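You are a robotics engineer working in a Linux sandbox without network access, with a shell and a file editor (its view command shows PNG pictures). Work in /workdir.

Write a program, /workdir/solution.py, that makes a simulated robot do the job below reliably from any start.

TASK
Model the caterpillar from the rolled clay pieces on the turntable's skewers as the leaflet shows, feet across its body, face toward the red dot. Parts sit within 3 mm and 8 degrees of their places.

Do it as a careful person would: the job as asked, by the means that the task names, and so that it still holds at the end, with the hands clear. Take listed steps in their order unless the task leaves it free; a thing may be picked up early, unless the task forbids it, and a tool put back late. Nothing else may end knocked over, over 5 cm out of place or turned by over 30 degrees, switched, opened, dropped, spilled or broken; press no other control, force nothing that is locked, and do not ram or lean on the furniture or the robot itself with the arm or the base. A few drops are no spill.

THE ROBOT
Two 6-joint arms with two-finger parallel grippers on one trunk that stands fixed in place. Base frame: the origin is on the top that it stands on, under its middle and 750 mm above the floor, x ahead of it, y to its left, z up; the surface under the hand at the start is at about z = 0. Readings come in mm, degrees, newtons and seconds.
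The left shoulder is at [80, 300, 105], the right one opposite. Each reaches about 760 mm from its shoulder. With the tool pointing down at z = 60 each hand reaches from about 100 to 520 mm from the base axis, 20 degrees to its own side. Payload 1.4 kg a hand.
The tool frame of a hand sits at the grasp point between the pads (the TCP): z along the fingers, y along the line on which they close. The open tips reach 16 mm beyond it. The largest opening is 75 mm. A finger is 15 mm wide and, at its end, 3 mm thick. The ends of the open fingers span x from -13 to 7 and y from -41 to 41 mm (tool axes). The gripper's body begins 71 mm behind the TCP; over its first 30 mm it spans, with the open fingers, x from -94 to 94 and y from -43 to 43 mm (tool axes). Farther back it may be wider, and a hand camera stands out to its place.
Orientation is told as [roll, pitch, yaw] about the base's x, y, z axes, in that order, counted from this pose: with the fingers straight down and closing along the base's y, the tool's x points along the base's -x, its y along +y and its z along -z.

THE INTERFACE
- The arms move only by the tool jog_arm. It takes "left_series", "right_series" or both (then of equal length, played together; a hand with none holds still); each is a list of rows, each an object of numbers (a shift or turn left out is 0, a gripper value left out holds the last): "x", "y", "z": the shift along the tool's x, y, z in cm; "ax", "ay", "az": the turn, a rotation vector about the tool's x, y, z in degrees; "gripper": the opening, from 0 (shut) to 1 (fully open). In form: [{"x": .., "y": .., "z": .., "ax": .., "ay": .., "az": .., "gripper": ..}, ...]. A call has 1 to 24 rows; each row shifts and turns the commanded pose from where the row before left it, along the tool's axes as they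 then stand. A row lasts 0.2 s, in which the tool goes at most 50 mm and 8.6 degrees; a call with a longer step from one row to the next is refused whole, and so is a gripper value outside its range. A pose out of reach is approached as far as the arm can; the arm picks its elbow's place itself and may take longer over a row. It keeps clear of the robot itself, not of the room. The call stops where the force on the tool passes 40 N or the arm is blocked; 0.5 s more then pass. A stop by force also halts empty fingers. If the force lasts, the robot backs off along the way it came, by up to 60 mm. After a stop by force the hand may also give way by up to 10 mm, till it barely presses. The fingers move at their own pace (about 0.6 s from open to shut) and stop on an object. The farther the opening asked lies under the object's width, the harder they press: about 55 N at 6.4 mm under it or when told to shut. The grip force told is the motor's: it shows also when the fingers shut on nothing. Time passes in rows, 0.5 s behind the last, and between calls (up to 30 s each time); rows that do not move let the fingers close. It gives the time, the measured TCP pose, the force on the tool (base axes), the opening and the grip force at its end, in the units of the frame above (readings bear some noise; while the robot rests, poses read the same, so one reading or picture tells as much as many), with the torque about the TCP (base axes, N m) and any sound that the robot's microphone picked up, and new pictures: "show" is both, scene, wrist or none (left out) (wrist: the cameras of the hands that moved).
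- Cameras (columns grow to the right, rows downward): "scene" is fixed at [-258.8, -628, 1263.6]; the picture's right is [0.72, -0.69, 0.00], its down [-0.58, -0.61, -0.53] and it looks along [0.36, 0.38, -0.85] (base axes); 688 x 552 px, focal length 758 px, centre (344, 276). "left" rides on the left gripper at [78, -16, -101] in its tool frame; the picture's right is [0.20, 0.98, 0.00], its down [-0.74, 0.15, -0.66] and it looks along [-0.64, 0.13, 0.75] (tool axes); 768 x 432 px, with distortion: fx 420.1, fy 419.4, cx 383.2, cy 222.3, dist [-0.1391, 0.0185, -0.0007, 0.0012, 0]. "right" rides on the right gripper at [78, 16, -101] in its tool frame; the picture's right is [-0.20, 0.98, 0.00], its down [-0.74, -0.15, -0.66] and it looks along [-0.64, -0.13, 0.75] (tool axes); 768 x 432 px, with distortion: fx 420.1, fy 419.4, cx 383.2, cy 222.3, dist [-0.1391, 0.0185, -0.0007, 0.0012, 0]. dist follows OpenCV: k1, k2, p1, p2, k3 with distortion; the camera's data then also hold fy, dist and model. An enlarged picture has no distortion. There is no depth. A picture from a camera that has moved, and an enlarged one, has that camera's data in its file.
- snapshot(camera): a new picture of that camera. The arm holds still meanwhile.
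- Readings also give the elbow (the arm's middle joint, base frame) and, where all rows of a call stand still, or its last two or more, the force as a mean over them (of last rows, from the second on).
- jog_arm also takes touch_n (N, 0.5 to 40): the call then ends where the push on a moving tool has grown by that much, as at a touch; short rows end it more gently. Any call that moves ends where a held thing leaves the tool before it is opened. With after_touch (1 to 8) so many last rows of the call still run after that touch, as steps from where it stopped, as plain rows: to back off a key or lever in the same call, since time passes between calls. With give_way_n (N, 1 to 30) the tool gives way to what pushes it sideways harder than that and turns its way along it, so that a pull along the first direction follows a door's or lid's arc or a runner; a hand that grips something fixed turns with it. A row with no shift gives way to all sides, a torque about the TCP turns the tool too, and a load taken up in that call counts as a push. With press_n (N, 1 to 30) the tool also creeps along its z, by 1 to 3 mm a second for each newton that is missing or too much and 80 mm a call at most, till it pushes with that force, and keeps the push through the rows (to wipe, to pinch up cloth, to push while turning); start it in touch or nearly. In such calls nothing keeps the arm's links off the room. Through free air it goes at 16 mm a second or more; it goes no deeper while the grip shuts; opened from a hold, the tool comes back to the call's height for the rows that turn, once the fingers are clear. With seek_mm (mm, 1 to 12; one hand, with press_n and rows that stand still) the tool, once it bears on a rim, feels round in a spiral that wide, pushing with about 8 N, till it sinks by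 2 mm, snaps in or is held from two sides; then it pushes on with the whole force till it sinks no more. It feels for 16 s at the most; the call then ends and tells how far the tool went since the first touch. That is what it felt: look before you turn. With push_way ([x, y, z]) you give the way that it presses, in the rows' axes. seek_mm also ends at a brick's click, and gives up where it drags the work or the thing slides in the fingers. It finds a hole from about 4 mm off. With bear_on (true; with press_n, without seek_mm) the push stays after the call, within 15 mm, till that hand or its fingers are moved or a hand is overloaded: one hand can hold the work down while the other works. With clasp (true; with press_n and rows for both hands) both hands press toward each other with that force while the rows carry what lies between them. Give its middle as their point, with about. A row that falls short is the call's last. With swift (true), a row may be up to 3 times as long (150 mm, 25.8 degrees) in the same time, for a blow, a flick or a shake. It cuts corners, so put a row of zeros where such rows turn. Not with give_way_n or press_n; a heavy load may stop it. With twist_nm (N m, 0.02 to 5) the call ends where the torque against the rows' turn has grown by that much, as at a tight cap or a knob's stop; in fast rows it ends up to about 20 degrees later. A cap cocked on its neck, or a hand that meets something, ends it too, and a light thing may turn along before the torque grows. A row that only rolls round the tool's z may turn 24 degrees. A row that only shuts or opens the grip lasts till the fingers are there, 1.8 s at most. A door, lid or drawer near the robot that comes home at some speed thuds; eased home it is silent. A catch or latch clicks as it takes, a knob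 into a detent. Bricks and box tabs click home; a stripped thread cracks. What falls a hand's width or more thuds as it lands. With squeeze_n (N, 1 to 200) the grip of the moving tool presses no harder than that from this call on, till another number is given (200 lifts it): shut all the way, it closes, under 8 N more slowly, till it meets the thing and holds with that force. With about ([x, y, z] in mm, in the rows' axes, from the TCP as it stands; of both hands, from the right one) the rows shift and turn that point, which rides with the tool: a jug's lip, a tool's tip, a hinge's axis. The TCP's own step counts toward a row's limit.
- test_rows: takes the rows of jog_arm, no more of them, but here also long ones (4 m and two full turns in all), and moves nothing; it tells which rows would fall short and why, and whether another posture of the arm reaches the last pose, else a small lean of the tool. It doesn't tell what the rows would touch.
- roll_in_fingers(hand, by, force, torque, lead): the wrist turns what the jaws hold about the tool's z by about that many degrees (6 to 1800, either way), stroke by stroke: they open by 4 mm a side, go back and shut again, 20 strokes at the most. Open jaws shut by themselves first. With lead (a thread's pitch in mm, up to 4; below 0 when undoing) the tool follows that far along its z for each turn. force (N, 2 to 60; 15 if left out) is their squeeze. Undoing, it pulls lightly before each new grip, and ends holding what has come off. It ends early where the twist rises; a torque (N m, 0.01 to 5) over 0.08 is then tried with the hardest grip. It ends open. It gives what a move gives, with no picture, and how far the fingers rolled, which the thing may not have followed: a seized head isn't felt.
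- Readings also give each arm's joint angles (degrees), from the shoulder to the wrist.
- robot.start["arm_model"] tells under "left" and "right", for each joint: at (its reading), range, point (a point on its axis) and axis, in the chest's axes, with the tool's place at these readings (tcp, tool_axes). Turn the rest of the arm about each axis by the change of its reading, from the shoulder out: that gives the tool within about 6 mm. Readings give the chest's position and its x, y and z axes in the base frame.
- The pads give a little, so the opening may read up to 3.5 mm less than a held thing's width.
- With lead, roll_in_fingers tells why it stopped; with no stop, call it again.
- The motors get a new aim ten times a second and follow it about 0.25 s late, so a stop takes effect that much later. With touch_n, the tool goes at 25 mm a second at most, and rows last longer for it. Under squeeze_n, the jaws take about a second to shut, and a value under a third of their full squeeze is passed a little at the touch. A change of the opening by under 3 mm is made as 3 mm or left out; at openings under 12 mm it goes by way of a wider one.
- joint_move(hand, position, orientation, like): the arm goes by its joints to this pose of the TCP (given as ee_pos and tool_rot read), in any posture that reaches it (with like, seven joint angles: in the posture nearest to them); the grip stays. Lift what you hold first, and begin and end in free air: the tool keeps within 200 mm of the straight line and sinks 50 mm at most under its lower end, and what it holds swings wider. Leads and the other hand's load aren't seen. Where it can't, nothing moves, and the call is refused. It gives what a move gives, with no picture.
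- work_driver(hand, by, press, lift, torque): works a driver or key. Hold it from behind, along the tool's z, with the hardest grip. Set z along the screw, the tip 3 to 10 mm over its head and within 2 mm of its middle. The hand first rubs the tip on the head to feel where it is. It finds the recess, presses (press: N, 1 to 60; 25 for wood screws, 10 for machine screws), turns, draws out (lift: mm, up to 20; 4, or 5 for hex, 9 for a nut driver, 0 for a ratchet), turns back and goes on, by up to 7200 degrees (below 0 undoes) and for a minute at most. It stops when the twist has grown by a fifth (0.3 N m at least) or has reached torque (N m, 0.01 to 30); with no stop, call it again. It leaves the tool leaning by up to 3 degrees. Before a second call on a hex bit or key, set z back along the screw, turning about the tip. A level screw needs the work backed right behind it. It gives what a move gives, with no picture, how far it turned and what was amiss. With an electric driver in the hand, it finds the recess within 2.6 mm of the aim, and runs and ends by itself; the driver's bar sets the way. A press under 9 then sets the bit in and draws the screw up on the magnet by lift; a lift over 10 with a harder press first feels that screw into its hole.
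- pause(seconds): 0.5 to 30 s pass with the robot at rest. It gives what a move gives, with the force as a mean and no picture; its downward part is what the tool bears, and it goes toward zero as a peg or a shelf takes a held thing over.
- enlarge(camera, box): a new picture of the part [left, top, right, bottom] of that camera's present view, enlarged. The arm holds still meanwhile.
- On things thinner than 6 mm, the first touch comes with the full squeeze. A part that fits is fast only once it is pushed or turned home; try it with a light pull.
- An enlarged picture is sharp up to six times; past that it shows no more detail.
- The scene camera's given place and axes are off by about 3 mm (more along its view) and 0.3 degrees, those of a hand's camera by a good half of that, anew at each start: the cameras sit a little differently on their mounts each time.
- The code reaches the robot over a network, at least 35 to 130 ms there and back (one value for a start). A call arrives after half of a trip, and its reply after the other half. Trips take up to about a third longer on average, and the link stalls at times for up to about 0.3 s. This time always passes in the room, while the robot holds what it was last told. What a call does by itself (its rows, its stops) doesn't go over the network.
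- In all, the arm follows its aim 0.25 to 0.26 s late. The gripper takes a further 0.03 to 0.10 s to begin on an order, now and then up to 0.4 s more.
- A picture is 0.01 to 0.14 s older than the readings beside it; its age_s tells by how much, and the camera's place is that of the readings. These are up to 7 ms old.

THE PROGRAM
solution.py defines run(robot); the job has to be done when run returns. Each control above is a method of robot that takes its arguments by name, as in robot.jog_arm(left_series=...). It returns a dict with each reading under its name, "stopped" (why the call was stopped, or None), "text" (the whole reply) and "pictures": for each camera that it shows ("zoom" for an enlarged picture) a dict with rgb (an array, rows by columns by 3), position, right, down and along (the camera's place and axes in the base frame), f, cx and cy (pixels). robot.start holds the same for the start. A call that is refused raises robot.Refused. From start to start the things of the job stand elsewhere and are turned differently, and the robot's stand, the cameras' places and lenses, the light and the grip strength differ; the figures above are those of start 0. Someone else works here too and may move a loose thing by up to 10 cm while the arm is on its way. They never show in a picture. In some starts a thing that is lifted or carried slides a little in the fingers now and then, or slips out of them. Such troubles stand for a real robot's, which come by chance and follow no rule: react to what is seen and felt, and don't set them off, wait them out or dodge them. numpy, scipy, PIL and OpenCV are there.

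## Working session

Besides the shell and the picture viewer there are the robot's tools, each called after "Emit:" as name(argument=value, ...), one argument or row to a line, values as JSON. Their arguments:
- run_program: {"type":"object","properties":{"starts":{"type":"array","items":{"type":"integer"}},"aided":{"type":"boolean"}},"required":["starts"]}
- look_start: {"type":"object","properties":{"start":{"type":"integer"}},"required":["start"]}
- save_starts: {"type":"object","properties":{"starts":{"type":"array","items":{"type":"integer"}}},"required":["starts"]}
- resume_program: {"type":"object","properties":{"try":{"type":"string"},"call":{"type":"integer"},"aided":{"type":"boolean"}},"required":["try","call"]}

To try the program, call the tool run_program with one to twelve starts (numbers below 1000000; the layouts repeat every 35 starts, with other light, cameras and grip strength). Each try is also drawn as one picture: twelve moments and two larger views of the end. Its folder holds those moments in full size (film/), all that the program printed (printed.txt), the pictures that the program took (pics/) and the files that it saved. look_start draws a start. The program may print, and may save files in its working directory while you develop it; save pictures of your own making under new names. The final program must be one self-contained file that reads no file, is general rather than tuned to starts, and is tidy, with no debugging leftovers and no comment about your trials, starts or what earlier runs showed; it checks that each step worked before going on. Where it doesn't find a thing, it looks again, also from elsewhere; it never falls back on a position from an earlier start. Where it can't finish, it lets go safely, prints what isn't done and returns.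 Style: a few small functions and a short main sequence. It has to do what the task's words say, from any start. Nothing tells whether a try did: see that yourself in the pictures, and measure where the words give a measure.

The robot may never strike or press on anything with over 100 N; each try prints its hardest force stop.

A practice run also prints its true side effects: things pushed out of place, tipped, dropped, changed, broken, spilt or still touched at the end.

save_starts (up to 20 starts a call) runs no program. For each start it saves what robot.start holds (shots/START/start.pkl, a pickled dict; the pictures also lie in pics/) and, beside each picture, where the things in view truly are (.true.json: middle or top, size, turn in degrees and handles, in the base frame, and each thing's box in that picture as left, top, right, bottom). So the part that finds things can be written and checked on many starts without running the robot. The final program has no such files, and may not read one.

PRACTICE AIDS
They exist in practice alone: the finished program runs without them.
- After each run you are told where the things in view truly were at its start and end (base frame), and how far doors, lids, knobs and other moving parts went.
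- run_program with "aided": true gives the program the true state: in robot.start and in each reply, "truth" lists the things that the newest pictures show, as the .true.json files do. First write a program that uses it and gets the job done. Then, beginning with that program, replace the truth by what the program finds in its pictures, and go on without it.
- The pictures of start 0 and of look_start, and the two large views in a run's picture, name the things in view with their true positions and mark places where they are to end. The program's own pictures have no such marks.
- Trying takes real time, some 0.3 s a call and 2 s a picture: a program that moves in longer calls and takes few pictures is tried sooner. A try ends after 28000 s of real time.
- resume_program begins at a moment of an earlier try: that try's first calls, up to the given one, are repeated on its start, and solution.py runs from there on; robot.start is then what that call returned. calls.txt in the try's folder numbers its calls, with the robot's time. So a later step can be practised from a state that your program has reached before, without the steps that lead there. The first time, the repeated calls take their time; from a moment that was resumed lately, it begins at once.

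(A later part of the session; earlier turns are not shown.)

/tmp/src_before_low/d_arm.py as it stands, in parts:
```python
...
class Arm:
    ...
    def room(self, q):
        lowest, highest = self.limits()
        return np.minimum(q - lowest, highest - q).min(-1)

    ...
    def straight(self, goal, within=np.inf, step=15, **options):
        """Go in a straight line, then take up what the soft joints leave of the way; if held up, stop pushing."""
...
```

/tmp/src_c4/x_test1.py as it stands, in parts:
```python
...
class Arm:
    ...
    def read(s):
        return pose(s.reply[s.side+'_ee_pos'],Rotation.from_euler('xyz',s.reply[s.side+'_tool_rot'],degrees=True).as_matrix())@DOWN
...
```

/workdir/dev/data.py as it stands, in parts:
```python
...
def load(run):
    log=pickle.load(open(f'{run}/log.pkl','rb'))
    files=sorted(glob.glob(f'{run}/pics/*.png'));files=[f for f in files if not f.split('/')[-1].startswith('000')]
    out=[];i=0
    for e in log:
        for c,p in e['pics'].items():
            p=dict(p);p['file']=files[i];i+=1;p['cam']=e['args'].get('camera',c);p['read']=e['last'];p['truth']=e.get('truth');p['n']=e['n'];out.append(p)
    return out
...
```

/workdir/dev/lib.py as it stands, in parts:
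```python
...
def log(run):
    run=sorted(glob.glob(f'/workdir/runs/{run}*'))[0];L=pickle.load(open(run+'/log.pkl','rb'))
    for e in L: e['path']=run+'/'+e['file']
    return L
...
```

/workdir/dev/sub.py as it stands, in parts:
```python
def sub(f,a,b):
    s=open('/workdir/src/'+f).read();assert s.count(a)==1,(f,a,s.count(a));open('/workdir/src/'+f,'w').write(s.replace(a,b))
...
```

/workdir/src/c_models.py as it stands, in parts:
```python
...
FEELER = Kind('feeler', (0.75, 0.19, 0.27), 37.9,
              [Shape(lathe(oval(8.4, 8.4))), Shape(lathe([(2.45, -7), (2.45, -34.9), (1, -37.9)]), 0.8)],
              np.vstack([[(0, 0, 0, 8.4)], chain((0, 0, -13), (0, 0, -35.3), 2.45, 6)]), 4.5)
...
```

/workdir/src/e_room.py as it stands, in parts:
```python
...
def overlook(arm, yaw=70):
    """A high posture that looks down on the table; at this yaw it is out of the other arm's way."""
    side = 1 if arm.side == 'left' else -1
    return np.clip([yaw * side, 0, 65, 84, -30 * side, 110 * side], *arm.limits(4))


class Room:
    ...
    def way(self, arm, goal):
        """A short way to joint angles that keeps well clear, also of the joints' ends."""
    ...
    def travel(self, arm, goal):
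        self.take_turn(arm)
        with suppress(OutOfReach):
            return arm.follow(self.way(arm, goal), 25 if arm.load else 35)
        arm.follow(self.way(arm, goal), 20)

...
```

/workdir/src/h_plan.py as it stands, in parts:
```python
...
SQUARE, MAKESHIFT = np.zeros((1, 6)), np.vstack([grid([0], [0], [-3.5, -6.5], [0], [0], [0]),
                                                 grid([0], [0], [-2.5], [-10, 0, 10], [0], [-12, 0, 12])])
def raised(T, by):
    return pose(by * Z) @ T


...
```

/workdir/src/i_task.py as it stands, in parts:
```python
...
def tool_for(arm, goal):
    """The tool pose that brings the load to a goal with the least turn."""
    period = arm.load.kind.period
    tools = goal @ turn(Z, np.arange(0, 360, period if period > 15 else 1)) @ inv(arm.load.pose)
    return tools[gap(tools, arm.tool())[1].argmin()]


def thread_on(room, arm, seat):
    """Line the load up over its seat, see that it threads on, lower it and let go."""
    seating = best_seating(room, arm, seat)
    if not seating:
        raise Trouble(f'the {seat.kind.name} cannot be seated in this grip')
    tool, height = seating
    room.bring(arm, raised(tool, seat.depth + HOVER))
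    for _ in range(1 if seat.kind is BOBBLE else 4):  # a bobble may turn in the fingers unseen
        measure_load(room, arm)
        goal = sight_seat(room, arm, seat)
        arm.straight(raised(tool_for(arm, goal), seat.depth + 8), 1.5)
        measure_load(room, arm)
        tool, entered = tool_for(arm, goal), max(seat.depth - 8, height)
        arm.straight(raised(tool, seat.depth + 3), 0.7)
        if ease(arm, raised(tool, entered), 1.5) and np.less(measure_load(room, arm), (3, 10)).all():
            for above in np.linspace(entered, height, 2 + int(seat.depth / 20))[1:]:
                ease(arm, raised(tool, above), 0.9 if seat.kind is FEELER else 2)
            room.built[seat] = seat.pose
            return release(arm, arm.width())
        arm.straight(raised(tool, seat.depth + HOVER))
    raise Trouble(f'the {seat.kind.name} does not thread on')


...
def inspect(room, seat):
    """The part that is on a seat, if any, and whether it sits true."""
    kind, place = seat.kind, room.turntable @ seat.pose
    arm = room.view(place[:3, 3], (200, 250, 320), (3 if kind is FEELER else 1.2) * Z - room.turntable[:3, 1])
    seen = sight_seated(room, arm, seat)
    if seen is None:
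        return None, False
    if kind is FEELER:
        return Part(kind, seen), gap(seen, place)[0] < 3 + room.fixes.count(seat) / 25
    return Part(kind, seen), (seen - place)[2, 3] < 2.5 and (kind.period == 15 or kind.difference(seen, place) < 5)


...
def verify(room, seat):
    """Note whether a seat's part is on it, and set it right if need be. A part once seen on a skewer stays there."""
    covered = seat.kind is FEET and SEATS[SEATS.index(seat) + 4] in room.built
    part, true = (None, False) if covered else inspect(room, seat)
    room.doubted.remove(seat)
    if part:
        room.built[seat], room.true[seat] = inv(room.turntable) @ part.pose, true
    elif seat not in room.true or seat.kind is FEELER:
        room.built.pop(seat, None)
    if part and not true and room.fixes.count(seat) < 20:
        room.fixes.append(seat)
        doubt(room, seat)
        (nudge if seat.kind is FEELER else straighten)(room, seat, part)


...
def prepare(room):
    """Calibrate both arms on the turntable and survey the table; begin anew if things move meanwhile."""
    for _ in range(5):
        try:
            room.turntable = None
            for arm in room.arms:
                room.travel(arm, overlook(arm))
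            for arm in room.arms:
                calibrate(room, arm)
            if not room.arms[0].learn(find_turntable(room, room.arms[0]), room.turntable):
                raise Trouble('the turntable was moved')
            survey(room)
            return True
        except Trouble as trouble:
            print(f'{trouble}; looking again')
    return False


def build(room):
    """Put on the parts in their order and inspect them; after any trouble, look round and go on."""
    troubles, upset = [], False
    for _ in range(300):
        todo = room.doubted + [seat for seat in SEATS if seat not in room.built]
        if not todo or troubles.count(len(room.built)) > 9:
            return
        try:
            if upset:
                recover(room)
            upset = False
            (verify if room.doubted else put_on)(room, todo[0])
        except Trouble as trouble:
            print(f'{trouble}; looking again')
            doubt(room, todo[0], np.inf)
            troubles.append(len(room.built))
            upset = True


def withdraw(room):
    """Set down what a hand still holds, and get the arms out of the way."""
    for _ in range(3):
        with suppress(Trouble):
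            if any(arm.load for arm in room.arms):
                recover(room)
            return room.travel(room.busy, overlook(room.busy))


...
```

View /workdir/viz/m.png

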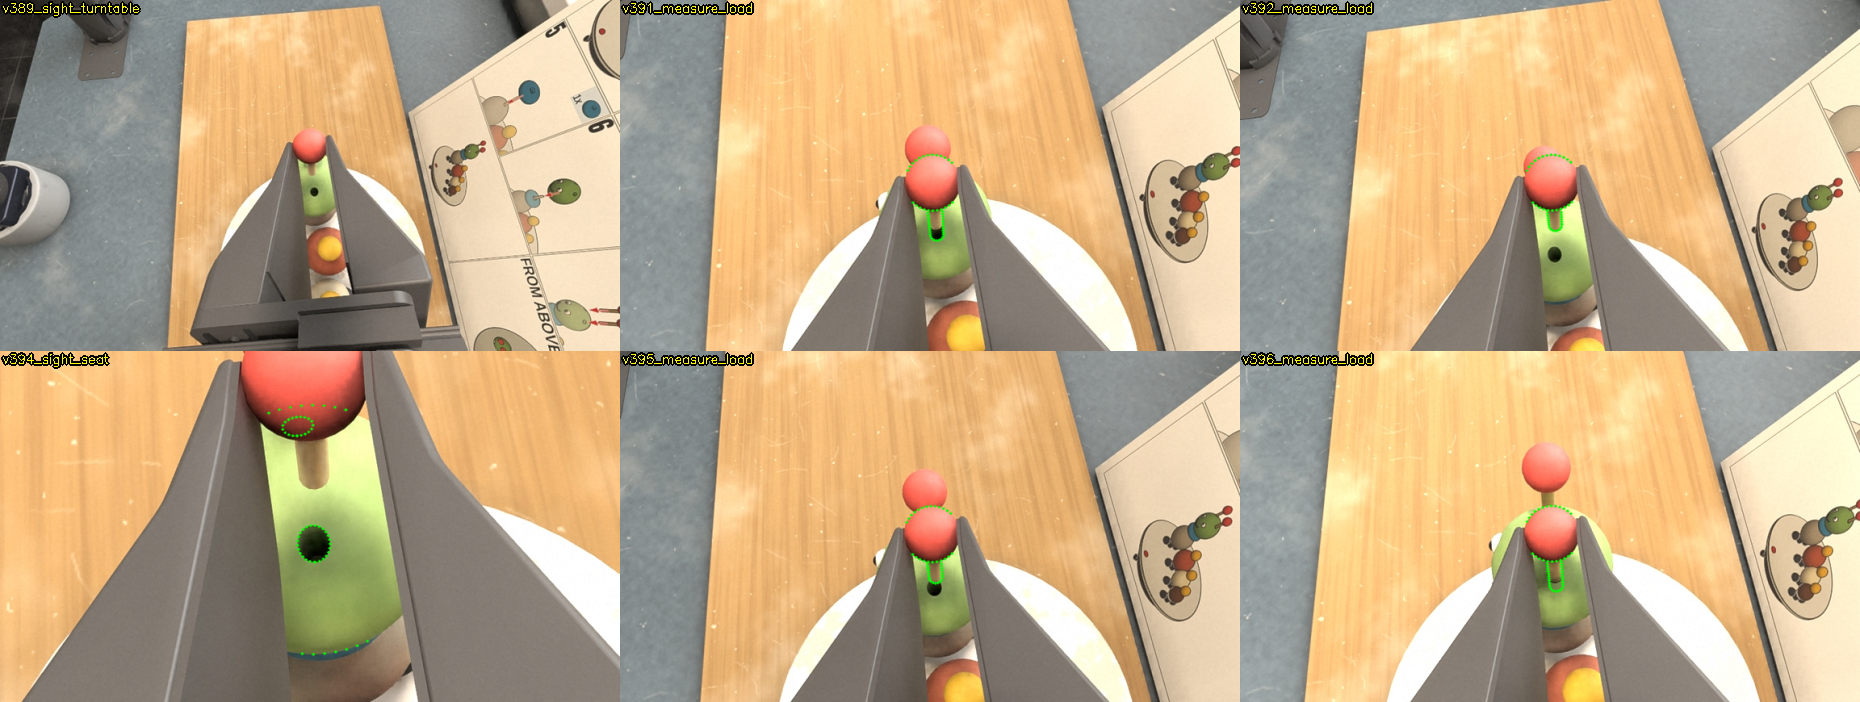

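```bash
cd /workdir && python3 - <<'E'
import pickle
for r in ('047_start45','047_start53'):
    L=pickle.load(open(f'/workdir/runs/{r}/log.pkl','rb'))
    S=[(i,e) for i,e in enumerate(L) if e['tag']=='survey' and e['built']>=12][-10:]
    print([(i,e['side'][0],len([t for t in e['truth'] if t['centre'][2]>48])) for i,e in S])
exec(open('/workdir/dev/sub.py').read())
sub('i_task.py',"        arm.straight(raised(tool_for(arm, goal), seat.depth + 8), 1.5)","        arm.straight(raised(tool_for(arm, goal), seat.depth + (18 if seat.kind is FEELER else 8)), 1.5)")
sub('d_arm.py',"        for _ in range(5):\n            miss","        for _ in range(7):\n            miss")
sub('i_task.py',"room.fixes.count(seat) / 25","room.fixes.count(seat) / 35")
sub('i_task.py',"room.fixes.count(seat) < 20","room.fixes.count(seat) < 30")
sub('i_task.py',"for _ in range(300):","for _ in range(400):")
E
python3 dev/s.py 047_start45 $(python3 -c "
import pickle
L=pickle.load(open('/workdir/runs/047_start45/log.pkl','rb'))
print(*[i for i,e in enumerate(L) if e['tag']=='survey'][-10:-1])")
```

```text
[(341, 'r', 15), (342, 'r', 16), (343, 'r', 16), (344, 'r', 16), (345, 'r', 15), (346, 'l', 15), (347, 'l', 16), (348, 'l', 15), (349, 'l', 15), (350, 'l', 15)]
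[(295, 'r', 13), (296, 'r', 13), (297, 'r', 13), (298, 'r', 13), (299, 'r', 13), (300, 'l', 13), (301, 'l', 13), (302, 'l', 13), (303, 'l', 13), (304, 'l', 13)]
```

View /workdir/viz/m.png

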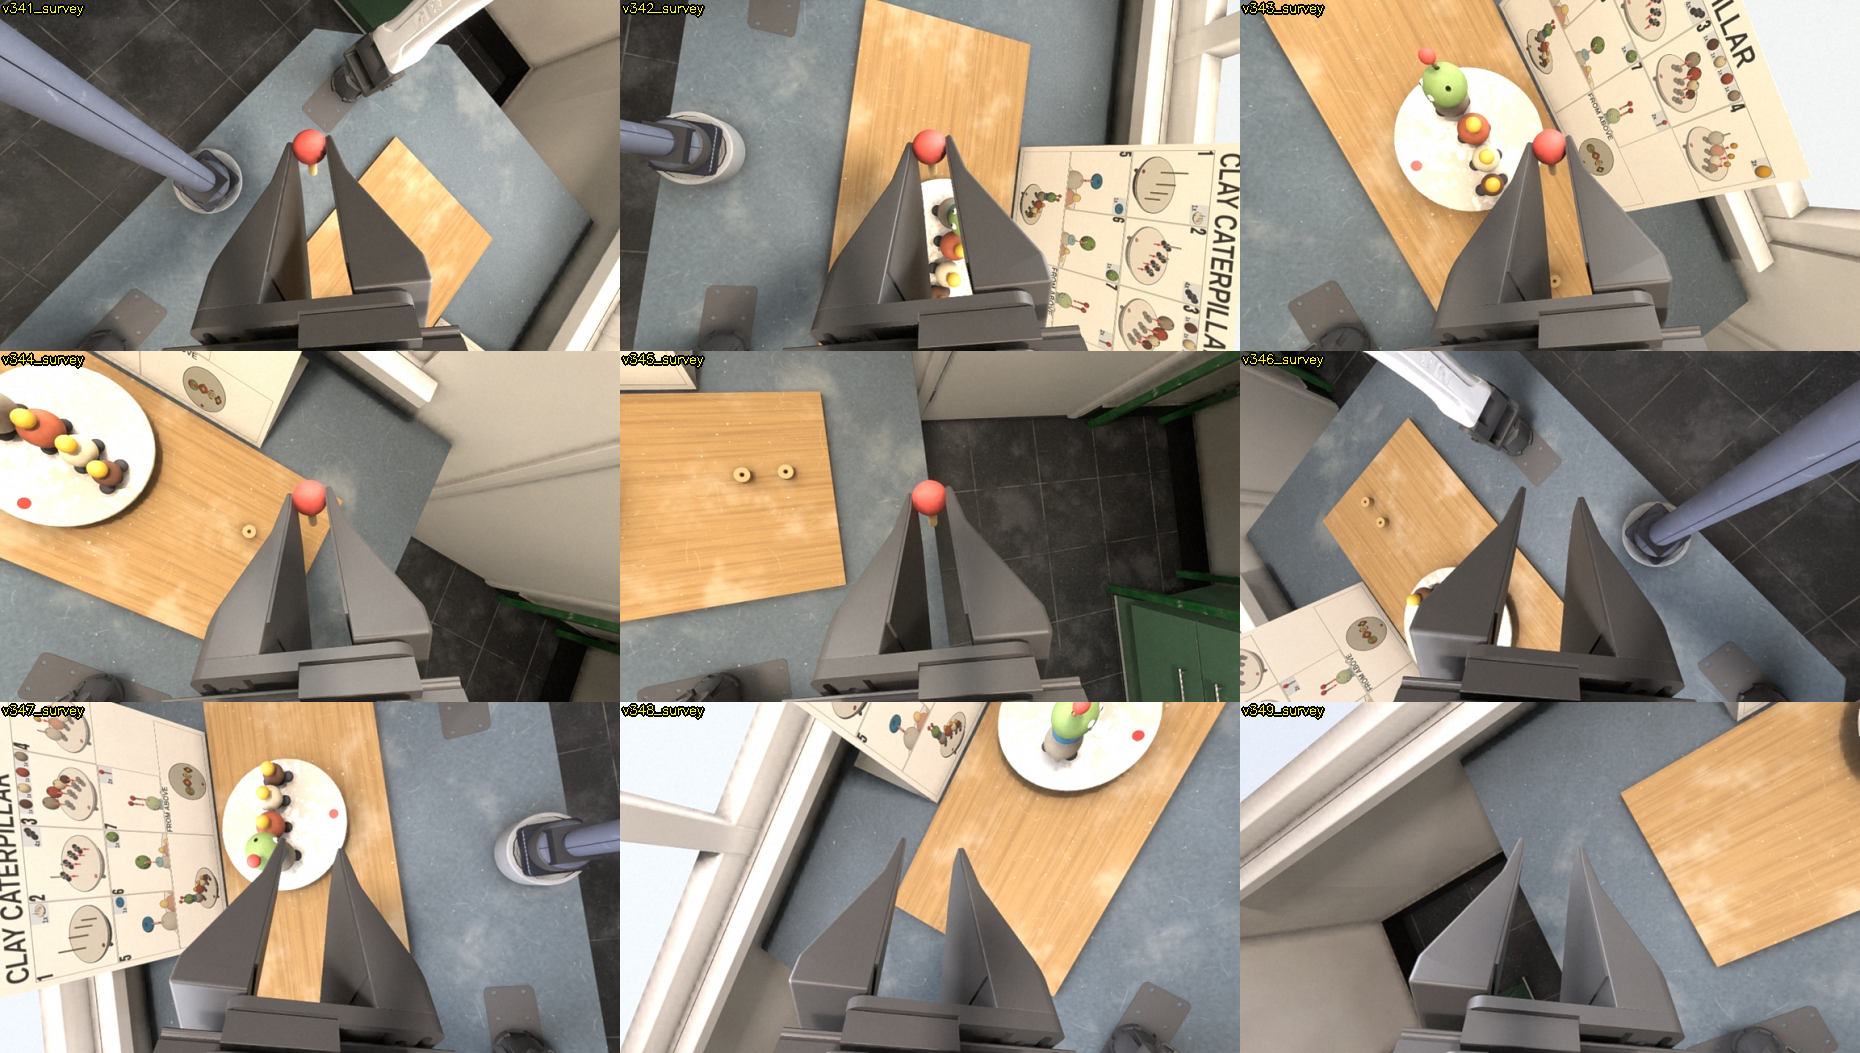

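```bash
cd /workdir && python3 - <<'E'
exec(open('/workdir/dev/sub.py').read())
sub('i_task.py',"            return room.travel(room.busy, overlook(room.busy))","            return room.travel(room.busy, overlook(room.busy, 0))")
sub('i_task.py','and get the arms out of the way.','and lift the hands clear.')
E
cat > dev/r.sh <<'E'
#!/bin/sh
for f in /workdir/runs/$1*/dev.txt; do echo "== $(basename $(dirname $f)) lowNONE $(grep -c 'low_way NONE' $f) rests $(grep -c best_rest $f) nudges $(grep -c NUDGED $f) straighten $(grep -c 'straighten done' $f) makeshift $(grep -c MAKESHIFT $f) room $(grep -c 'make_room' $f) search $(grep -c 'search done' $f) stops $(grep -c STOP $f) $(grep -o 'clear -*[0-9]*' $f | sort -k2 -n | head -1) last: $(grep 'inspect feeler' $f | tail -1 | awk '{print $NF}')"; done
E
./mk.sh
```

```text
1748 solution.py
```

Emit:
run_program(
  starts=[58,60,62,63,64,65,66,67,68],
  aided=true,
)

```text
start 58: the program ran to its end; ended at 1526 s after 1053 calls; force stops 0; side effects: none; picture: runs/048_start58/film.png
truly, at the start (base frame, mm): modelling turntable middle [376.0, -56.0, 74.0], turned -90.0 degrees; pair of clay feet middle [200.0, 155.0, 17.0], turned 175.0 degrees; grey clay ball middle [137.0, 282.0, 25.0], turned 51.0 degrees; pair of clay feet middle [409.0, 196.0, 17.0], turned 51.0 degrees; red clay ball middle [541.0, 237.0, 22.0], turned -27.0 degrees; yellow clay bobble middle [348.0, -259.0, 19.0], turned -135.0 degrees; pair of clay feet middle [387.0, 411.0, 7.0], turned 72.0 degrees; cream clay ball middle [139.0, 65.0, 19.0], turned 11.0 degrees; yellow clay bobble middle [313.0, -417.0, 19.0], turned -122.0 degrees; pair of clay feet middle [301.0, 293.0, 17.0], turned 14.0 degrees; brown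 clay ball middle [270.0, 384.0, 15.0], turned -11.0 degrees; yellow clay bobble middle [487.0, -299.0, 19.0], turned 126.0 degrees; blue clay collar middle [191.0, -224.0, 14.0], turned -19.0 degrees; green clay head middle [204.0, -315.0, 35.0], turned 180.0 degrees; red clay feeler middle [215.0, -422.0, 16.0], turned 105.0 degrees; red clay feeler middle [280.0, -251.0, 16.0], turned -133.0 degrees
truly, at the end (base frame, mm): modelling turntable middle [376.0, -56.0, 74.0], turned -90.0 degrees; pair of clay feet middle [377.0, -93.0, 53.0], turned 91.0 degrees; grey clay ball middle [372.0, 2.0, 83.0], turned 5.0 degrees; pair of clay feet middle [382.0, -48.0, 53.0], turned 93.0 degrees; red clay ball middle [382.0, -48.0, 81.0], turned -94.0 degrees; yellow clay bobble middle [382.0, -48.0, 112.0], turned 31.0 degrees; pair of clay feet middle [368.0, -130.0, 53.0], turned 92.0 degrees; cream clay ball middle [378.0, -93.0, 78.0], turned 62.0 degrees; yellow clay bobble middle [368.0, -131.0, 99.0], turned -93.0 degrees; pair of clay feet middle [372.0, 3.0, 53.0], turned 92.0 degrees; brown clay ball middle [368.0, -130.0, 74.0], turned 5.0 degrees; yellow clay bobble middle [377.0, -93.0, 105.0], turned -175.0 degrees; blue clay collar middle [372.0, 2.0, 112.0], turned 24.0 degrees; green clay head middle [372.0, 1.0, 143.0], turned -88.0 degrees; red clay feeler middle [371.0, -10.0, 174.0], turned -14.0 degrees; red clay feeler middle [373.0, 13.0, 174.0], turned -113.0 degrees
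the right arm stopped: stopped in row 2 (right hand): the held thing left the tool; the commanded pose is now the measured one; looking again
The caterpillar is done.
built 15 t 1526.1 calls 1021 pics 308

start 60: the program ran to its end; ended at 1249 s after 841 calls; force stops 0; side effects: none; picture: runs/048_start60/film.png
truly, at the start (base frame, mm): modelling turntable middle [375.0, -41.0, 74.0], turned -90.0 degrees; pair of clay feet middle [480.0, 212.0, 17.0], turned -5.0 degrees; grey clay ball middle [202.0, 208.0, 34.0], turned -25.0 degrees; pair of clay feet middle [204.0, -71.0, 17.0], turned -73.0 degrees; red clay ball middle [302.0, 350.0, 32.0], turned 114.0 degrees; yellow clay bobble middle [458.0, -234.0, 19.0], turned 30.0 degrees; pair of clay feet middle [220.0, 348.0, 17.0], turned 64.0 degrees; cream clay ball middle [360.0, 258.0, 29.0], turned 7.0 degrees; yellow clay bobble middle [288.0, -278.0, 19.0], turned -109.0 degrees; pair of clay feet middle [355.0, 341.0, 17.0], turned -8.0 degrees; brown clay ball middle [108.0, 89.0, 17.0], turned 86.0 degrees; yellow clay bobble middle [398.0, -222.0, 19.0], turned -2.0 degrees; blue clay collar middle [249.0, -381.0, 16.0], turned 55.0 degrees; red clay feeler middle [206.0, -396.0, 16.0], turned -135.0 degrees; red clay feeler middle [327.0, -374.0, 16.0], turned 68.0 degrees; caterpillar ware board middle [355.0, -41.0, 12.0], turned -90.0 degrees
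truly, at the end (base frame, mm): modelling turntable middle [375.0, -41.0, 74.0], turned -90.0 degrees; pair of clay feet middle [371.0, 17.0, 53.0], turned 90.0 degrees; grey clay ball middle [371.0, 18.0, 83.0], turned -60.0 degrees; pair of clay feet middle [367.0, -116.0, 53.0], turned 91.0 degrees; red clay ball middle [381.0, -32.0, 81.0], turned 77.0 degrees; yellow clay bobble middle [377.0, -78.0, 105.0], turned -18.0 degrees; pair of clay feet middle [377.0, -78.0, 53.0], turned 90.0 degrees; cream clay ball middle [377.0, -77.0, 78.0], turned -146.0 degrees; yellow clay bobble middle [381.0, -33.0, 112.0], turned 101.0 degrees; pair of clay feet middle [380.0, -33.0, 53.0], turned -90.0 degrees; brown clay ball middle [367.0, -116.0, 74.0], turned 171.0 degrees; yellow clay bobble middle [367.0, -115.0, 99.0], turned 91.0 degrees; blue clay collar middle [371.0, 17.0, 112.0], turned -9.0 degrees; green clay head middle [371.0, 17.0, 143.0], turned -88.0 degrees; red clay feeler middle [371.0, 29.0, 174.0], turned 124.0 degrees; red clay feeler middle [371.0, 3.0, 174.0], turned -164.0 degrees
the bobble does not lie as it did; looking again
The caterpillar is done.
built 15 t 1248.7 calls 817 pics 257

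start 62: the program ran to its end; ended at 1554 s after 1132 calls; force stops 0; side effects: none; picture: runs/048_start62/film.png
truly, at the start (base frame, mm): modelling turntable middle [376.0, -56.0, 74.0], turned -90.0 degrees; pair of clay feet middle [211.0, -95.0, 17.0], turned -33.0 degrees; grey clay ball middle [539.0, 185.0, 24.0], turned 19.0 degrees; pair of clay feet middle [205.0, 386.0, 7.0], turned -145.0 degrees; red clay ball middle [210.0, 177.0, 32.0], turned 93.0 degrees; yellow clay bobble middle [375.0, -485.0, 9.0], turned 38.0 degrees; pair of clay feet middle [428.0, 337.0, 17.0], turned 133.0 degrees; cream clay ball middle [433.0, 260.0, 29.0], turned -5.0 degrees; yellow clay bobble middle [295.0, -367.0, 19.0], turned -111.0 degrees; yellow clay bobble middle [417.0, -253.0, 19.0], turned 19.0 degrees; blue clay collar middle [287.0, -264.0, 16.0], turned -83.0 degrees; green clay head middle [267.0, -441.0, 35.0], turned 132.0 degrees; red clay feeler middle [217.0, -422.0, 16.0], turned -118.0 degrees; red clay feeler middle [401.0, -386.0, 16.0], turned 24.0 degrees; caterpillar ware board middle [356.0, -56.0, 12.0], turned -90.0 degrees; caterpillar leaflet middle [620.0, -70.0, 133.0], turned -90.0 degrees
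truly, at the end (base frame, mm): modelling turntable middle [376.0, -56.0, 74.0], turned -90.0 degrees; pair of clay feet middle [378.0, -92.0, 53.0], turned 88.0 degrees; grey clay ball middle [372.0, 2.0, 83.0], turned 46.0 degrees; pair of clay feet middle [368.0, -131.0, 53.0], turned -89.0 degrees; red clay ball middle [382.0, -47.0, 81.0], turned 1.0 degrees; yellow clay bobble middle [382.0, -47.0, 112.0], turned -66.0 degrees; pair of clay feet middle [382.0, -48.0, 53.0], turned 90.0 degrees; cream clay ball middle [378.0, -92.0, 78.0], turned 176.0 degrees; yellow clay bobble middle [377.0, -93.0, 105.0], turned -126.0 degrees; pair of clay feet middle [372.0, 2.0, 53.0], turned -90.0 degrees; brown clay ball middle [368.0, -130.0, 74.0], turned -24.0 degrees; yellow clay bobble middle [367.0, -130.0, 99.0], turned 151.0 degrees; blue clay collar middle [372.0, 3.0, 112.0], turned -6.0 degrees; green clay head middle [372.0, 3.0, 143.0], turned -90.0 degrees; red clay feeler middle [372.0, 14.0, 174.0], turned 49.0 degrees; red clay feeler middle [371.0, -10.0, 174.0], turned -132.0 degrees
The caterpillar is done.
built 15 t 1554.4 calls 1104 pics 341

start 63: the program ran to its end; ended at 1151 s after 790 calls; force stops 0; side effects: none; picture: runs/048_start63/film.png
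truly, at the start (base frame, mm): modelling turntable middle [376.0, -56.0, 74.0], turned -90.0 degrees; pair of clay feet middle [209.0, -21.0, 17.0], turned -136.0 degrees; grey clay ball middle [409.0, 227.0, 34.0], turned -46.0 degrees; pair of clay feet middle [332.0, 148.0, 17.0], turned -102.0 degrees; red clay ball middle [456.0, 134.0, 32.0], turned -90.0 degrees; yellow clay bobble middle [209.0, -345.0, 19.0], turned 28.0 degrees; pair of clay feet middle [348.0, 342.0, 17.0], turned 119.0 degrees; cream clay ball middle [506.0, 213.0, 29.0], turned -58.0 degrees; yellow clay bobble middle [443.0, -436.0, 19.0], turned 111.0 degrees; pair of clay feet middle [227.0, 289.0, 17.0], turned -162.0 degrees; brown clay ball middle [456.0, 336.0, 25.0], turned -10.0 degrees; yellow clay bobble middle [404.0, -224.0, 19.0], turned 128.0 degrees; blue clay collar middle [341.0, -269.0, 16.0], turned -179.0 degrees; green clay head middle [493.0, -324.0, 35.0], turned -104.0 degrees; red clay feeler middle [257.0, -437.0, 16.0], turned -19.0 degrees; red clay feeler middle [398.0, -428.0, 16.0], turned 29.0 degrees
truly, at the end (base frame, mm): modelling turntable middle [376.0, -56.0, 74.0], turned -90.0 degrees; pair of clay feet middle [378.0, -92.0, 53.0], turned -91.0 degrees; grey clay ball middle [372.0, 3.0, 83.0], turned -84.0 degrees; pair of clay feet middle [372.0, 2.0, 53.0], turned -91.0 degrees; red clay ball middle [382.0, -47.0, 81.0], turned 179.0 degrees; yellow clay bobble middle [382.0, -48.0, 112.0], turned 101.0 degrees; pair of clay feet middle [368.0, -131.0, 53.0], turned 89.0 degrees; cream clay ball middle [377.0, -92.0, 78.0], turned -145.0 degrees; yellow clay bobble middle [377.0, -93.0, 105.0], turned 140.0 degrees; pair of clay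 feet middle [382.0, -48.0, 53.0], turned -89.0 degrees; brown clay ball middle [367.0, -130.0, 74.0], turned -161.0 degrees; yellow clay bobble middle [368.0, -131.0, 99.0], turned 20.0 degrees; blue clay collar middle [371.0, 2.0, 112.0], turned 165.0 degrees; green clay head middle [372.0, 3.0, 143.0], turned -90.0 degrees; red clay feeler middle [372.0, 16.0, 174.0], turned 18.0 degrees; red clay feeler middle [372.0, -10.0, 174.0], turned -23.0 degrees
The caterpillar is done.
built 15 t 1150.7 calls 771 pics 254

start 64: the program ran to its end; ended at 1369 s after 985 calls; force stops 0; side effects: none; picture: runs/048_start64/film.png
truly, at the start (base frame, mm): modelling turntable middle [376.0, 44.0, 74.0], turned -90.0 degrees; pair of clay feet middle [387.0, 436.0, 17.0], turned 68.0 degrees; grey clay ball middle [292.0, 327.0, 34.0], turned 19.0 degrees; pair of clay feet middle [186.0, 102.0, 14.0], turned -97.0 degrees; red clay ball middle [446.0, 411.0, 32.0], turned -142.0 degrees; yellow clay bobble middle [180.0, -117.0, 9.0], turned -132.0 degrees; pair of clay feet middle [454.0, 308.0, 17.0], turned 122.0 degrees; cream clay ball middle [199.0, 361.0, 29.0], turned -12.0 degrees; yellow clay bobble middle [292.0, -231.0, 19.0], turned -71.0 degrees; pair of clay feet middle [407.0, 499.0, 7.0], turned -13.0 degrees; brown clay ball middle [263.0, 471.0, 15.0], turned -24.0 degrees; yellow clay bobble middle [330.0, -309.0, 19.0], turned -154.0 degrees; blue clay collar middle [219.0, -235.0, 16.0], turned -100.0 degrees; green clay head middle [485.0, -216.0, 35.0], turned -92.0 degrees; red clay feeler middle [288.0, -323.0, 16.0], turned 31.0 degrees; red clay feeler middle [421.0, -334.0, 16.0], turned -44.0 degrees
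truly, at the end (base frame, mm): modelling turntable middle [376.0, 44.0, 74.0], turned -90.0 degrees; pair of clay feet middle [382.0, 52.0, 53.0], turned -90.0 degrees; grey clay ball middle [371.0, 103.0, 83.0], turned -24.0 degrees; pair of clay feet middle [377.0, 7.0, 53.0], turned -91.0 degrees; red clay ball middle [381.0, 52.0, 81.0], turned 125.0 degrees; yellow clay bobble middle [381.0, 52.0, 112.0], turned -116.0 degrees; pair of clay feet middle [372.0, 102.0, 53.0], turned 88.0 degrees; cream clay ball middle [378.0, 8.0, 78.0], turned -56.0 degrees; yellow clay bobble middle [377.0, 8.0, 105.0], turned -40.0 degrees; pair of clay feet middle [368.0, -31.0, 53.0], turned -90.0 degrees; brown clay ball middle [367.0, -30.0, 74.0], turned -171.0 degrees; yellow clay bobble middle [368.0, -30.0, 99.0], turned 174.0 degrees; blue clay collar middle [371.0, 103.0, 112.0], turned -80.0 degrees; green clay head middle [371.0, 103.0, 143.0], turned -90.0 degrees; red clay feeler middle [370.0, 114.0, 174.0], turned 41.0 degrees; red clay feeler middle [372.0, 91.0, 174.0], turned -42.0 degrees
the right arm cannot reach there; looking again
The caterpillar is done.
built 15 t 1369.0 calls 962 pics 302

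start 65: the program ran to its end; ended at 1431 s after 1098 calls; force stops 0; side effects: none; picture: runs/048_start65/film.png
truly, at the start (base frame, mm): modelling turntable middle [376.0, -156.0, 74.0], turned -90.0 degrees; pair of clay feet middle [377.0, 219.0, 17.0], turned 134.0 degrees; grey clay ball middle [295.0, 163.0, 34.0], turned 114.0 degrees; pair of clay feet middle [509.0, 198.0, 17.0], turned 40.0 degrees; red clay ball middle [456.0, 34.0, 32.0], turned -90.0 degrees; yellow clay bobble middle [357.0, -525.0, 19.0], turned 23.0 degrees; pair of clay feet middle [288.0, 243.0, 17.0], turned -27.0 degrees; cream clay ball middle [317.0, 48.0, 29.0], turned 111.0 degrees; yellow clay bobble middle [293.0, -398.0, 19.0], turned 86.0 degrees; pair of clay feet middle [103.0, -93.0, 7.0], turned 149.0 degrees; brown clay ball middle [379.0, 98.0, 25.0], turned 8.0 degrees; yellow clay bobble middle [258.0, -314.0, 19.0], turned -70.0 degrees; blue clay collar middle [204.0, -400.0, 16.0], turned 74.0 degrees; green clay head middle [384.0, -386.0, 35.0], turned 168.0 degrees; red clay feeler middle [190.0, -471.0, 11.0], turned -85.0 degrees; red clay feeler middle [465.0, -429.0, 16.0], turned 152.0 degrees
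truly, at the end (base frame, mm): modelling turntable middle [376.0, -156.0, 74.0], turned -90.0 degrees; pair of clay feet middle [372.0, -98.0, 53.0], turned 91.0 degrees; grey clay ball middle [372.0, -98.0, 83.0], turned 70.0 degrees; pair of clay feet middle [377.0, -193.0, 53.0], turned -90.0 degrees; red clay ball middle [381.0, -148.0, 81.0], turned 76.0 degrees; yellow clay bobble middle [382.0, -148.0, 112.0], turned -82.0 degrees; pair of clay feet middle [381.0, -148.0, 53.0], turned -89.0 degrees; cream clay ball middle [378.0, -192.0, 78.0], turned 63.0 degrees; yellow clay bobble middle [378.0, -193.0, 105.0], turned 132.0 degrees; pair of clay feet middle [368.0, -231.0, 53.0], turned -90.0 degrees; brown clay ball middle [368.0, -230.0, 74.0], turned -23.0 degrees; yellow clay bobble middle [368.0, -231.0, 99.0], turned 35.0 degrees; blue clay collar middle [372.0, -98.0, 112.0], turned -9.0 degrees; green clay head middle [372.0, -98.0, 143.0], turned -90.0 degrees; red clay feeler middle [372.0, -109.0, 174.0], turned -36.0 degrees; red clay feeler middle [371.0, -84.0, 174.0], turned -179.0 degrees
The caterpillar is done.
built 15 t 1431.0 calls 1075 pics 349

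start 66: the program ran to its end; ended at 1293 s after 920 calls; force stops 0; side effects: none; picture: runs/048_start66/film.png
truly, at the start (base frame, mm): modelling turntable middle [302.0, -7.0, 74.0], turned 162.0 degrees; pair of clay feet middle [380.0, 382.0, 17.0], turned -79.0 degrees; grey clay ball middle [417.0, 315.0, 34.0], turned -58.0 degrees; pair of clay feet middle [147.0, 196.0, 17.0], turned -123.0 degrees; red clay ball middle [292.0, 436.0, 22.0], turned 48.0 degrees; yellow clay bobble middle [379.0, -281.0, 19.0], turned 172.0 degrees; pair of clay feet middle [229.0, 188.0, 17.0], turned -136.0 degrees; cream clay ball middle [233.0, 252.0, 29.0], turned -10.0 degrees; yellow clay bobble middle [252.0, -333.0, 19.0], turned 174.0 degrees; pair of clay feet middle [297.0, 268.0, 17.0], turned 13.0 degrees; brown clay ball middle [304.0, 360.0, 25.0], turned 101.0 degrees; yellow clay bobble middle [338.0, -425.0, 9.0], turned 103.0 degrees; blue clay collar middle [451.0, -268.0, 16.0], turned 141.0 degrees; red clay feeler middle [243.0, -392.0, 15.0], turned -16.0 degrees; caterpillar leaflet middle [570.0, -20.0, 133.0], turned -90.0 degrees; caterpillar ware board middle [306.0, -6.0, 12.0], turned -90.0 degrees
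truly, at the end (base frame, mm): modelling turntable middle [302.0, -7.0, 74.0], turned 162.0 degrees; pair of clay feet middle [266.0, 3.0, 53.0], turned 162.0 degrees; grey clay ball middle [359.0, -21.0, 83.0], turned -126.0 degrees; pair of clay feet middle [233.0, 24.0, 53.0], turned 161.0 degrees; red clay ball middle [307.0, -15.0, 81.0], turned -38.0 degrees; yellow clay bobble middle [232.0, 24.0, 99.0], turned 17.0 degrees; pair of clay feet middle [359.0, -21.0, 53.0], turned 163.0 degrees; cream clay ball middle [265.0, 2.0, 78.0], turned 66.0 degrees; yellow clay bobble middle [266.0, 2.0, 105.0], turned -99.0 degrees; pair of clay feet middle [308.0, -15.0, 53.0], turned 162.0 degrees; brown clay ball middle [232.0, 24.0, 74.0], turned 87.0 degrees; yellow clay bobble middle [307.0, -15.0, 112.0], turned -171.0 degrees; green clay head middle [359.0, -21.0, 143.0], turned 164.0 degrees; red clay feeler middle [370.0, -23.0, 174.0], turned -145.0 degrees; red clay feeler middle [347.0, -18.0, 174.0], turned -107.0 degrees; caterpillar leaflet middle [570.0, -20.0, 133.0], turned -90.0 degrees
The caterpillar is done.
built 15 t 1292.9 calls 902 pics 296

start 67: the program ran to its end; ended at 1184 s after 800 calls; force stops 0; side effects: none; picture: runs/048_start67/film.png
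truly, at the start (base frame, mm): modelling turntable middle [376.0, -56.0, 74.0], turned -90.0 degrees; pair of clay feet middle [325.0, 151.0, 17.0], turned -143.0 degrees; grey clay ball middle [487.0, 314.0, 34.0], turned -112.0 degrees; pair of clay feet middle [388.0, 130.0, 17.0], turned 173.0 degrees; red clay ball middle [333.0, 376.0, 22.0], turned -54.0 degrees; yellow clay bobble middle [172.0, 18.0, 9.0], turned 95.0 degrees; pair of clay feet middle [245.0, 107.0, 17.0], turned -116.0 degrees; cream clay ball middle [210.0, 155.0, 29.0], turned -87.0 degrees; yellow clay bobble middle [425.0, -473.0, 9.0], turned -175.0 degrees; pair of clay feet middle [412.0, 247.0, 17.0], turned -81.0 degrees; brown clay ball middle [350.0, 266.0, 25.0], turned -11.0 degrees; yellow clay bobble middle [488.0, -292.0, 19.0], turned 28.0 degrees; blue clay collar middle [229.0, -313.0, 16.0], turned 82.0 degrees; green clay head middle [451.0, -246.0, 35.0], turned -90.0 degrees; red clay feeler middle [224.0, -416.0, 16.0], turned -9.0 degrees; red clay feeler middle [280.0, -270.0, 16.0], turned -163.0 degrees
truly, at the end (base frame, mm): modelling turntable middle [376.0, -56.0, 74.0], turned -90.0 degrees; pair of clay feet middle [378.0, -93.0, 53.0], turned -92.0 degrees; grey clay ball middle [373.0, 2.0, 83.0], turned 145.0 degrees; pair of clay feet middle [368.0, -132.0, 53.0], turned -90.0 degrees; red clay ball middle [382.0, -47.0, 81.0], turned -126.0 degrees; yellow clay bobble middle [382.0, -48.0, 112.0], turned -145.0 degrees; pair of clay feet middle [382.0, -49.0, 53.0], turned -90.0 degrees; cream clay ball middle [378.0, -93.0, 78.0], turned -176.0 degrees; yellow clay bobble middle [378.0, -93.0, 105.0], turned -9.0 degrees; pair of clay feet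 middle [372.0, 3.0, 53.0], turned -90.0 degrees; brown clay ball middle [368.0, -131.0, 74.0], turned 111.0 degrees; yellow clay bobble middle [368.0, -131.0, 99.0], turned 45.0 degrees; blue clay collar middle [372.0, 2.0, 112.0], turned 47.0 degrees; green clay head middle [372.0, 2.0, 143.0], turned -91.0 degrees; red clay feeler middle [371.0, -9.0, 174.0], turned 15.0 degrees; red clay feeler middle [371.0, 14.0, 174.0], turned 14.0 degrees
the feet has slipped; looking again
The caterpillar is done.
built 15 t 1184.0 calls 780 pics 248

start 68: the program ran to its end; ended at 7744 s after 3672 calls; force stops 0; side effects: none; picture: runs/048_start68/film.png
truly, at the start (base frame, mm): modelling turntable middle [370.0, -56.0, 74.0], turned -91.0 degrees; pair of clay feet middle [179.0, 335.0, 10.0], turned 103.0 degrees; grey clay ball middle [327.0, 342.0, 34.0], turned -99.0 degrees; pair of clay feet middle [205.0, 163.0, 17.0], turned -84.0 degrees; red clay ball middle [453.0, 133.0, 32.0], turned -91.0 degrees; yellow clay bobble middle [278.0, -265.0, 19.0], turned -113.0 degrees; pair of clay feet middle [227.0, 335.0, 17.0], turned -6.0 degrees; cream clay ball middle [509.0, 264.0, 29.0], turned -48.0 degrees; yellow clay bobble middle [297.0, -437.0, 19.0], turned -169.0 degrees; pair of clay feet middle [422.0, 350.0, 14.0], turned 24.0 degrees; brown clay ball middle [380.0, 164.0, 25.0], turned -67.0 degrees; yellow clay bobble middle [215.0, -434.0, 19.0], turned -28.0 degrees; blue clay collar middle [368.0, -211.0, 16.0], turned -56.0 degrees; green clay head middle [192.0, -295.0, 35.0], turned 60.0 degrees; red clay feeler middle [447.0, -292.0, 16.0], turned 42.0 degrees; red clay feeler middle [431.0, -396.0, 16.0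], turned -145.0 degrees
truly, at the end (base frame, mm): modelling turntable middle [370.0, -56.0, 74.0], turned -91.0 degrees; pair of clay feet middle [179.0, 335.0, 10.0], turned 103.0 degrees; grey clay ball middle [327.0, 342.0, 34.0], turned -99.0 degrees; pair of clay feet middle [367.0, 2.0, 53.0], turned -90.0 degrees; red clay ball middle [453.0, 133.0, 32.0], turned -91.0 degrees; yellow clay bobble middle [278.0, -265.0, 19.0], turned -113.0 degrees; pair of clay feet middle [376.0, -48.0, 53.0], turned -93.0 degrees; cream clay ball middle [509.0, 264.0, 29.0], turned -48.0 degrees; yellow clay bobble middle [297.0, -437.0, 19.0], turned -169.0 degrees; pair of clay feet middle [371.0, -94.0, 53.0], turned -91.0 degrees; brown clay ball middle [380.0, 164.0, 25.0], turned -67.0 degrees; yellow clay bobble middle [215.0, -434.0, 19.0], turned -28.0 degrees; blue clay collar middle [368.0, -211.0, 16.0], turned -56.0 degrees; green clay head middle [192.0, -295.0, 35.0], turned 60.0 degrees; red clay feeler middle [447.0, -292.0, 16.0], turned 42.0 degrees; red clay feeler middle [431.0, -396.0, 16.0], turned -145.0 degrees
the left arm cannot reach there; looking again
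the left arm cannot reach there; looking again
the left arm cannot reach there; looking again
no feet is to be seen; looking again
no feet is to be seen; looking again
no feet is to be seen; looking again
the right arm falls short; looking again
the right arm falls short; looking again
the right arm falls short; looking again
the right arm falls short; looking again
the right arm falls short; looking again
no grip serves to seat the feet; looking again
no feet is to be seen; looking again
Not done. Missing: ['feet', 'grey ball', 'red ball', 'cream ball', 'brown ball', 'bobble', 'bobble', 'bobble', 'collar', 'head', 'feeler', 'feeler']. Not seen to sit true: [].
built 3 t 7744.4 calls 3662 pics 1788
```

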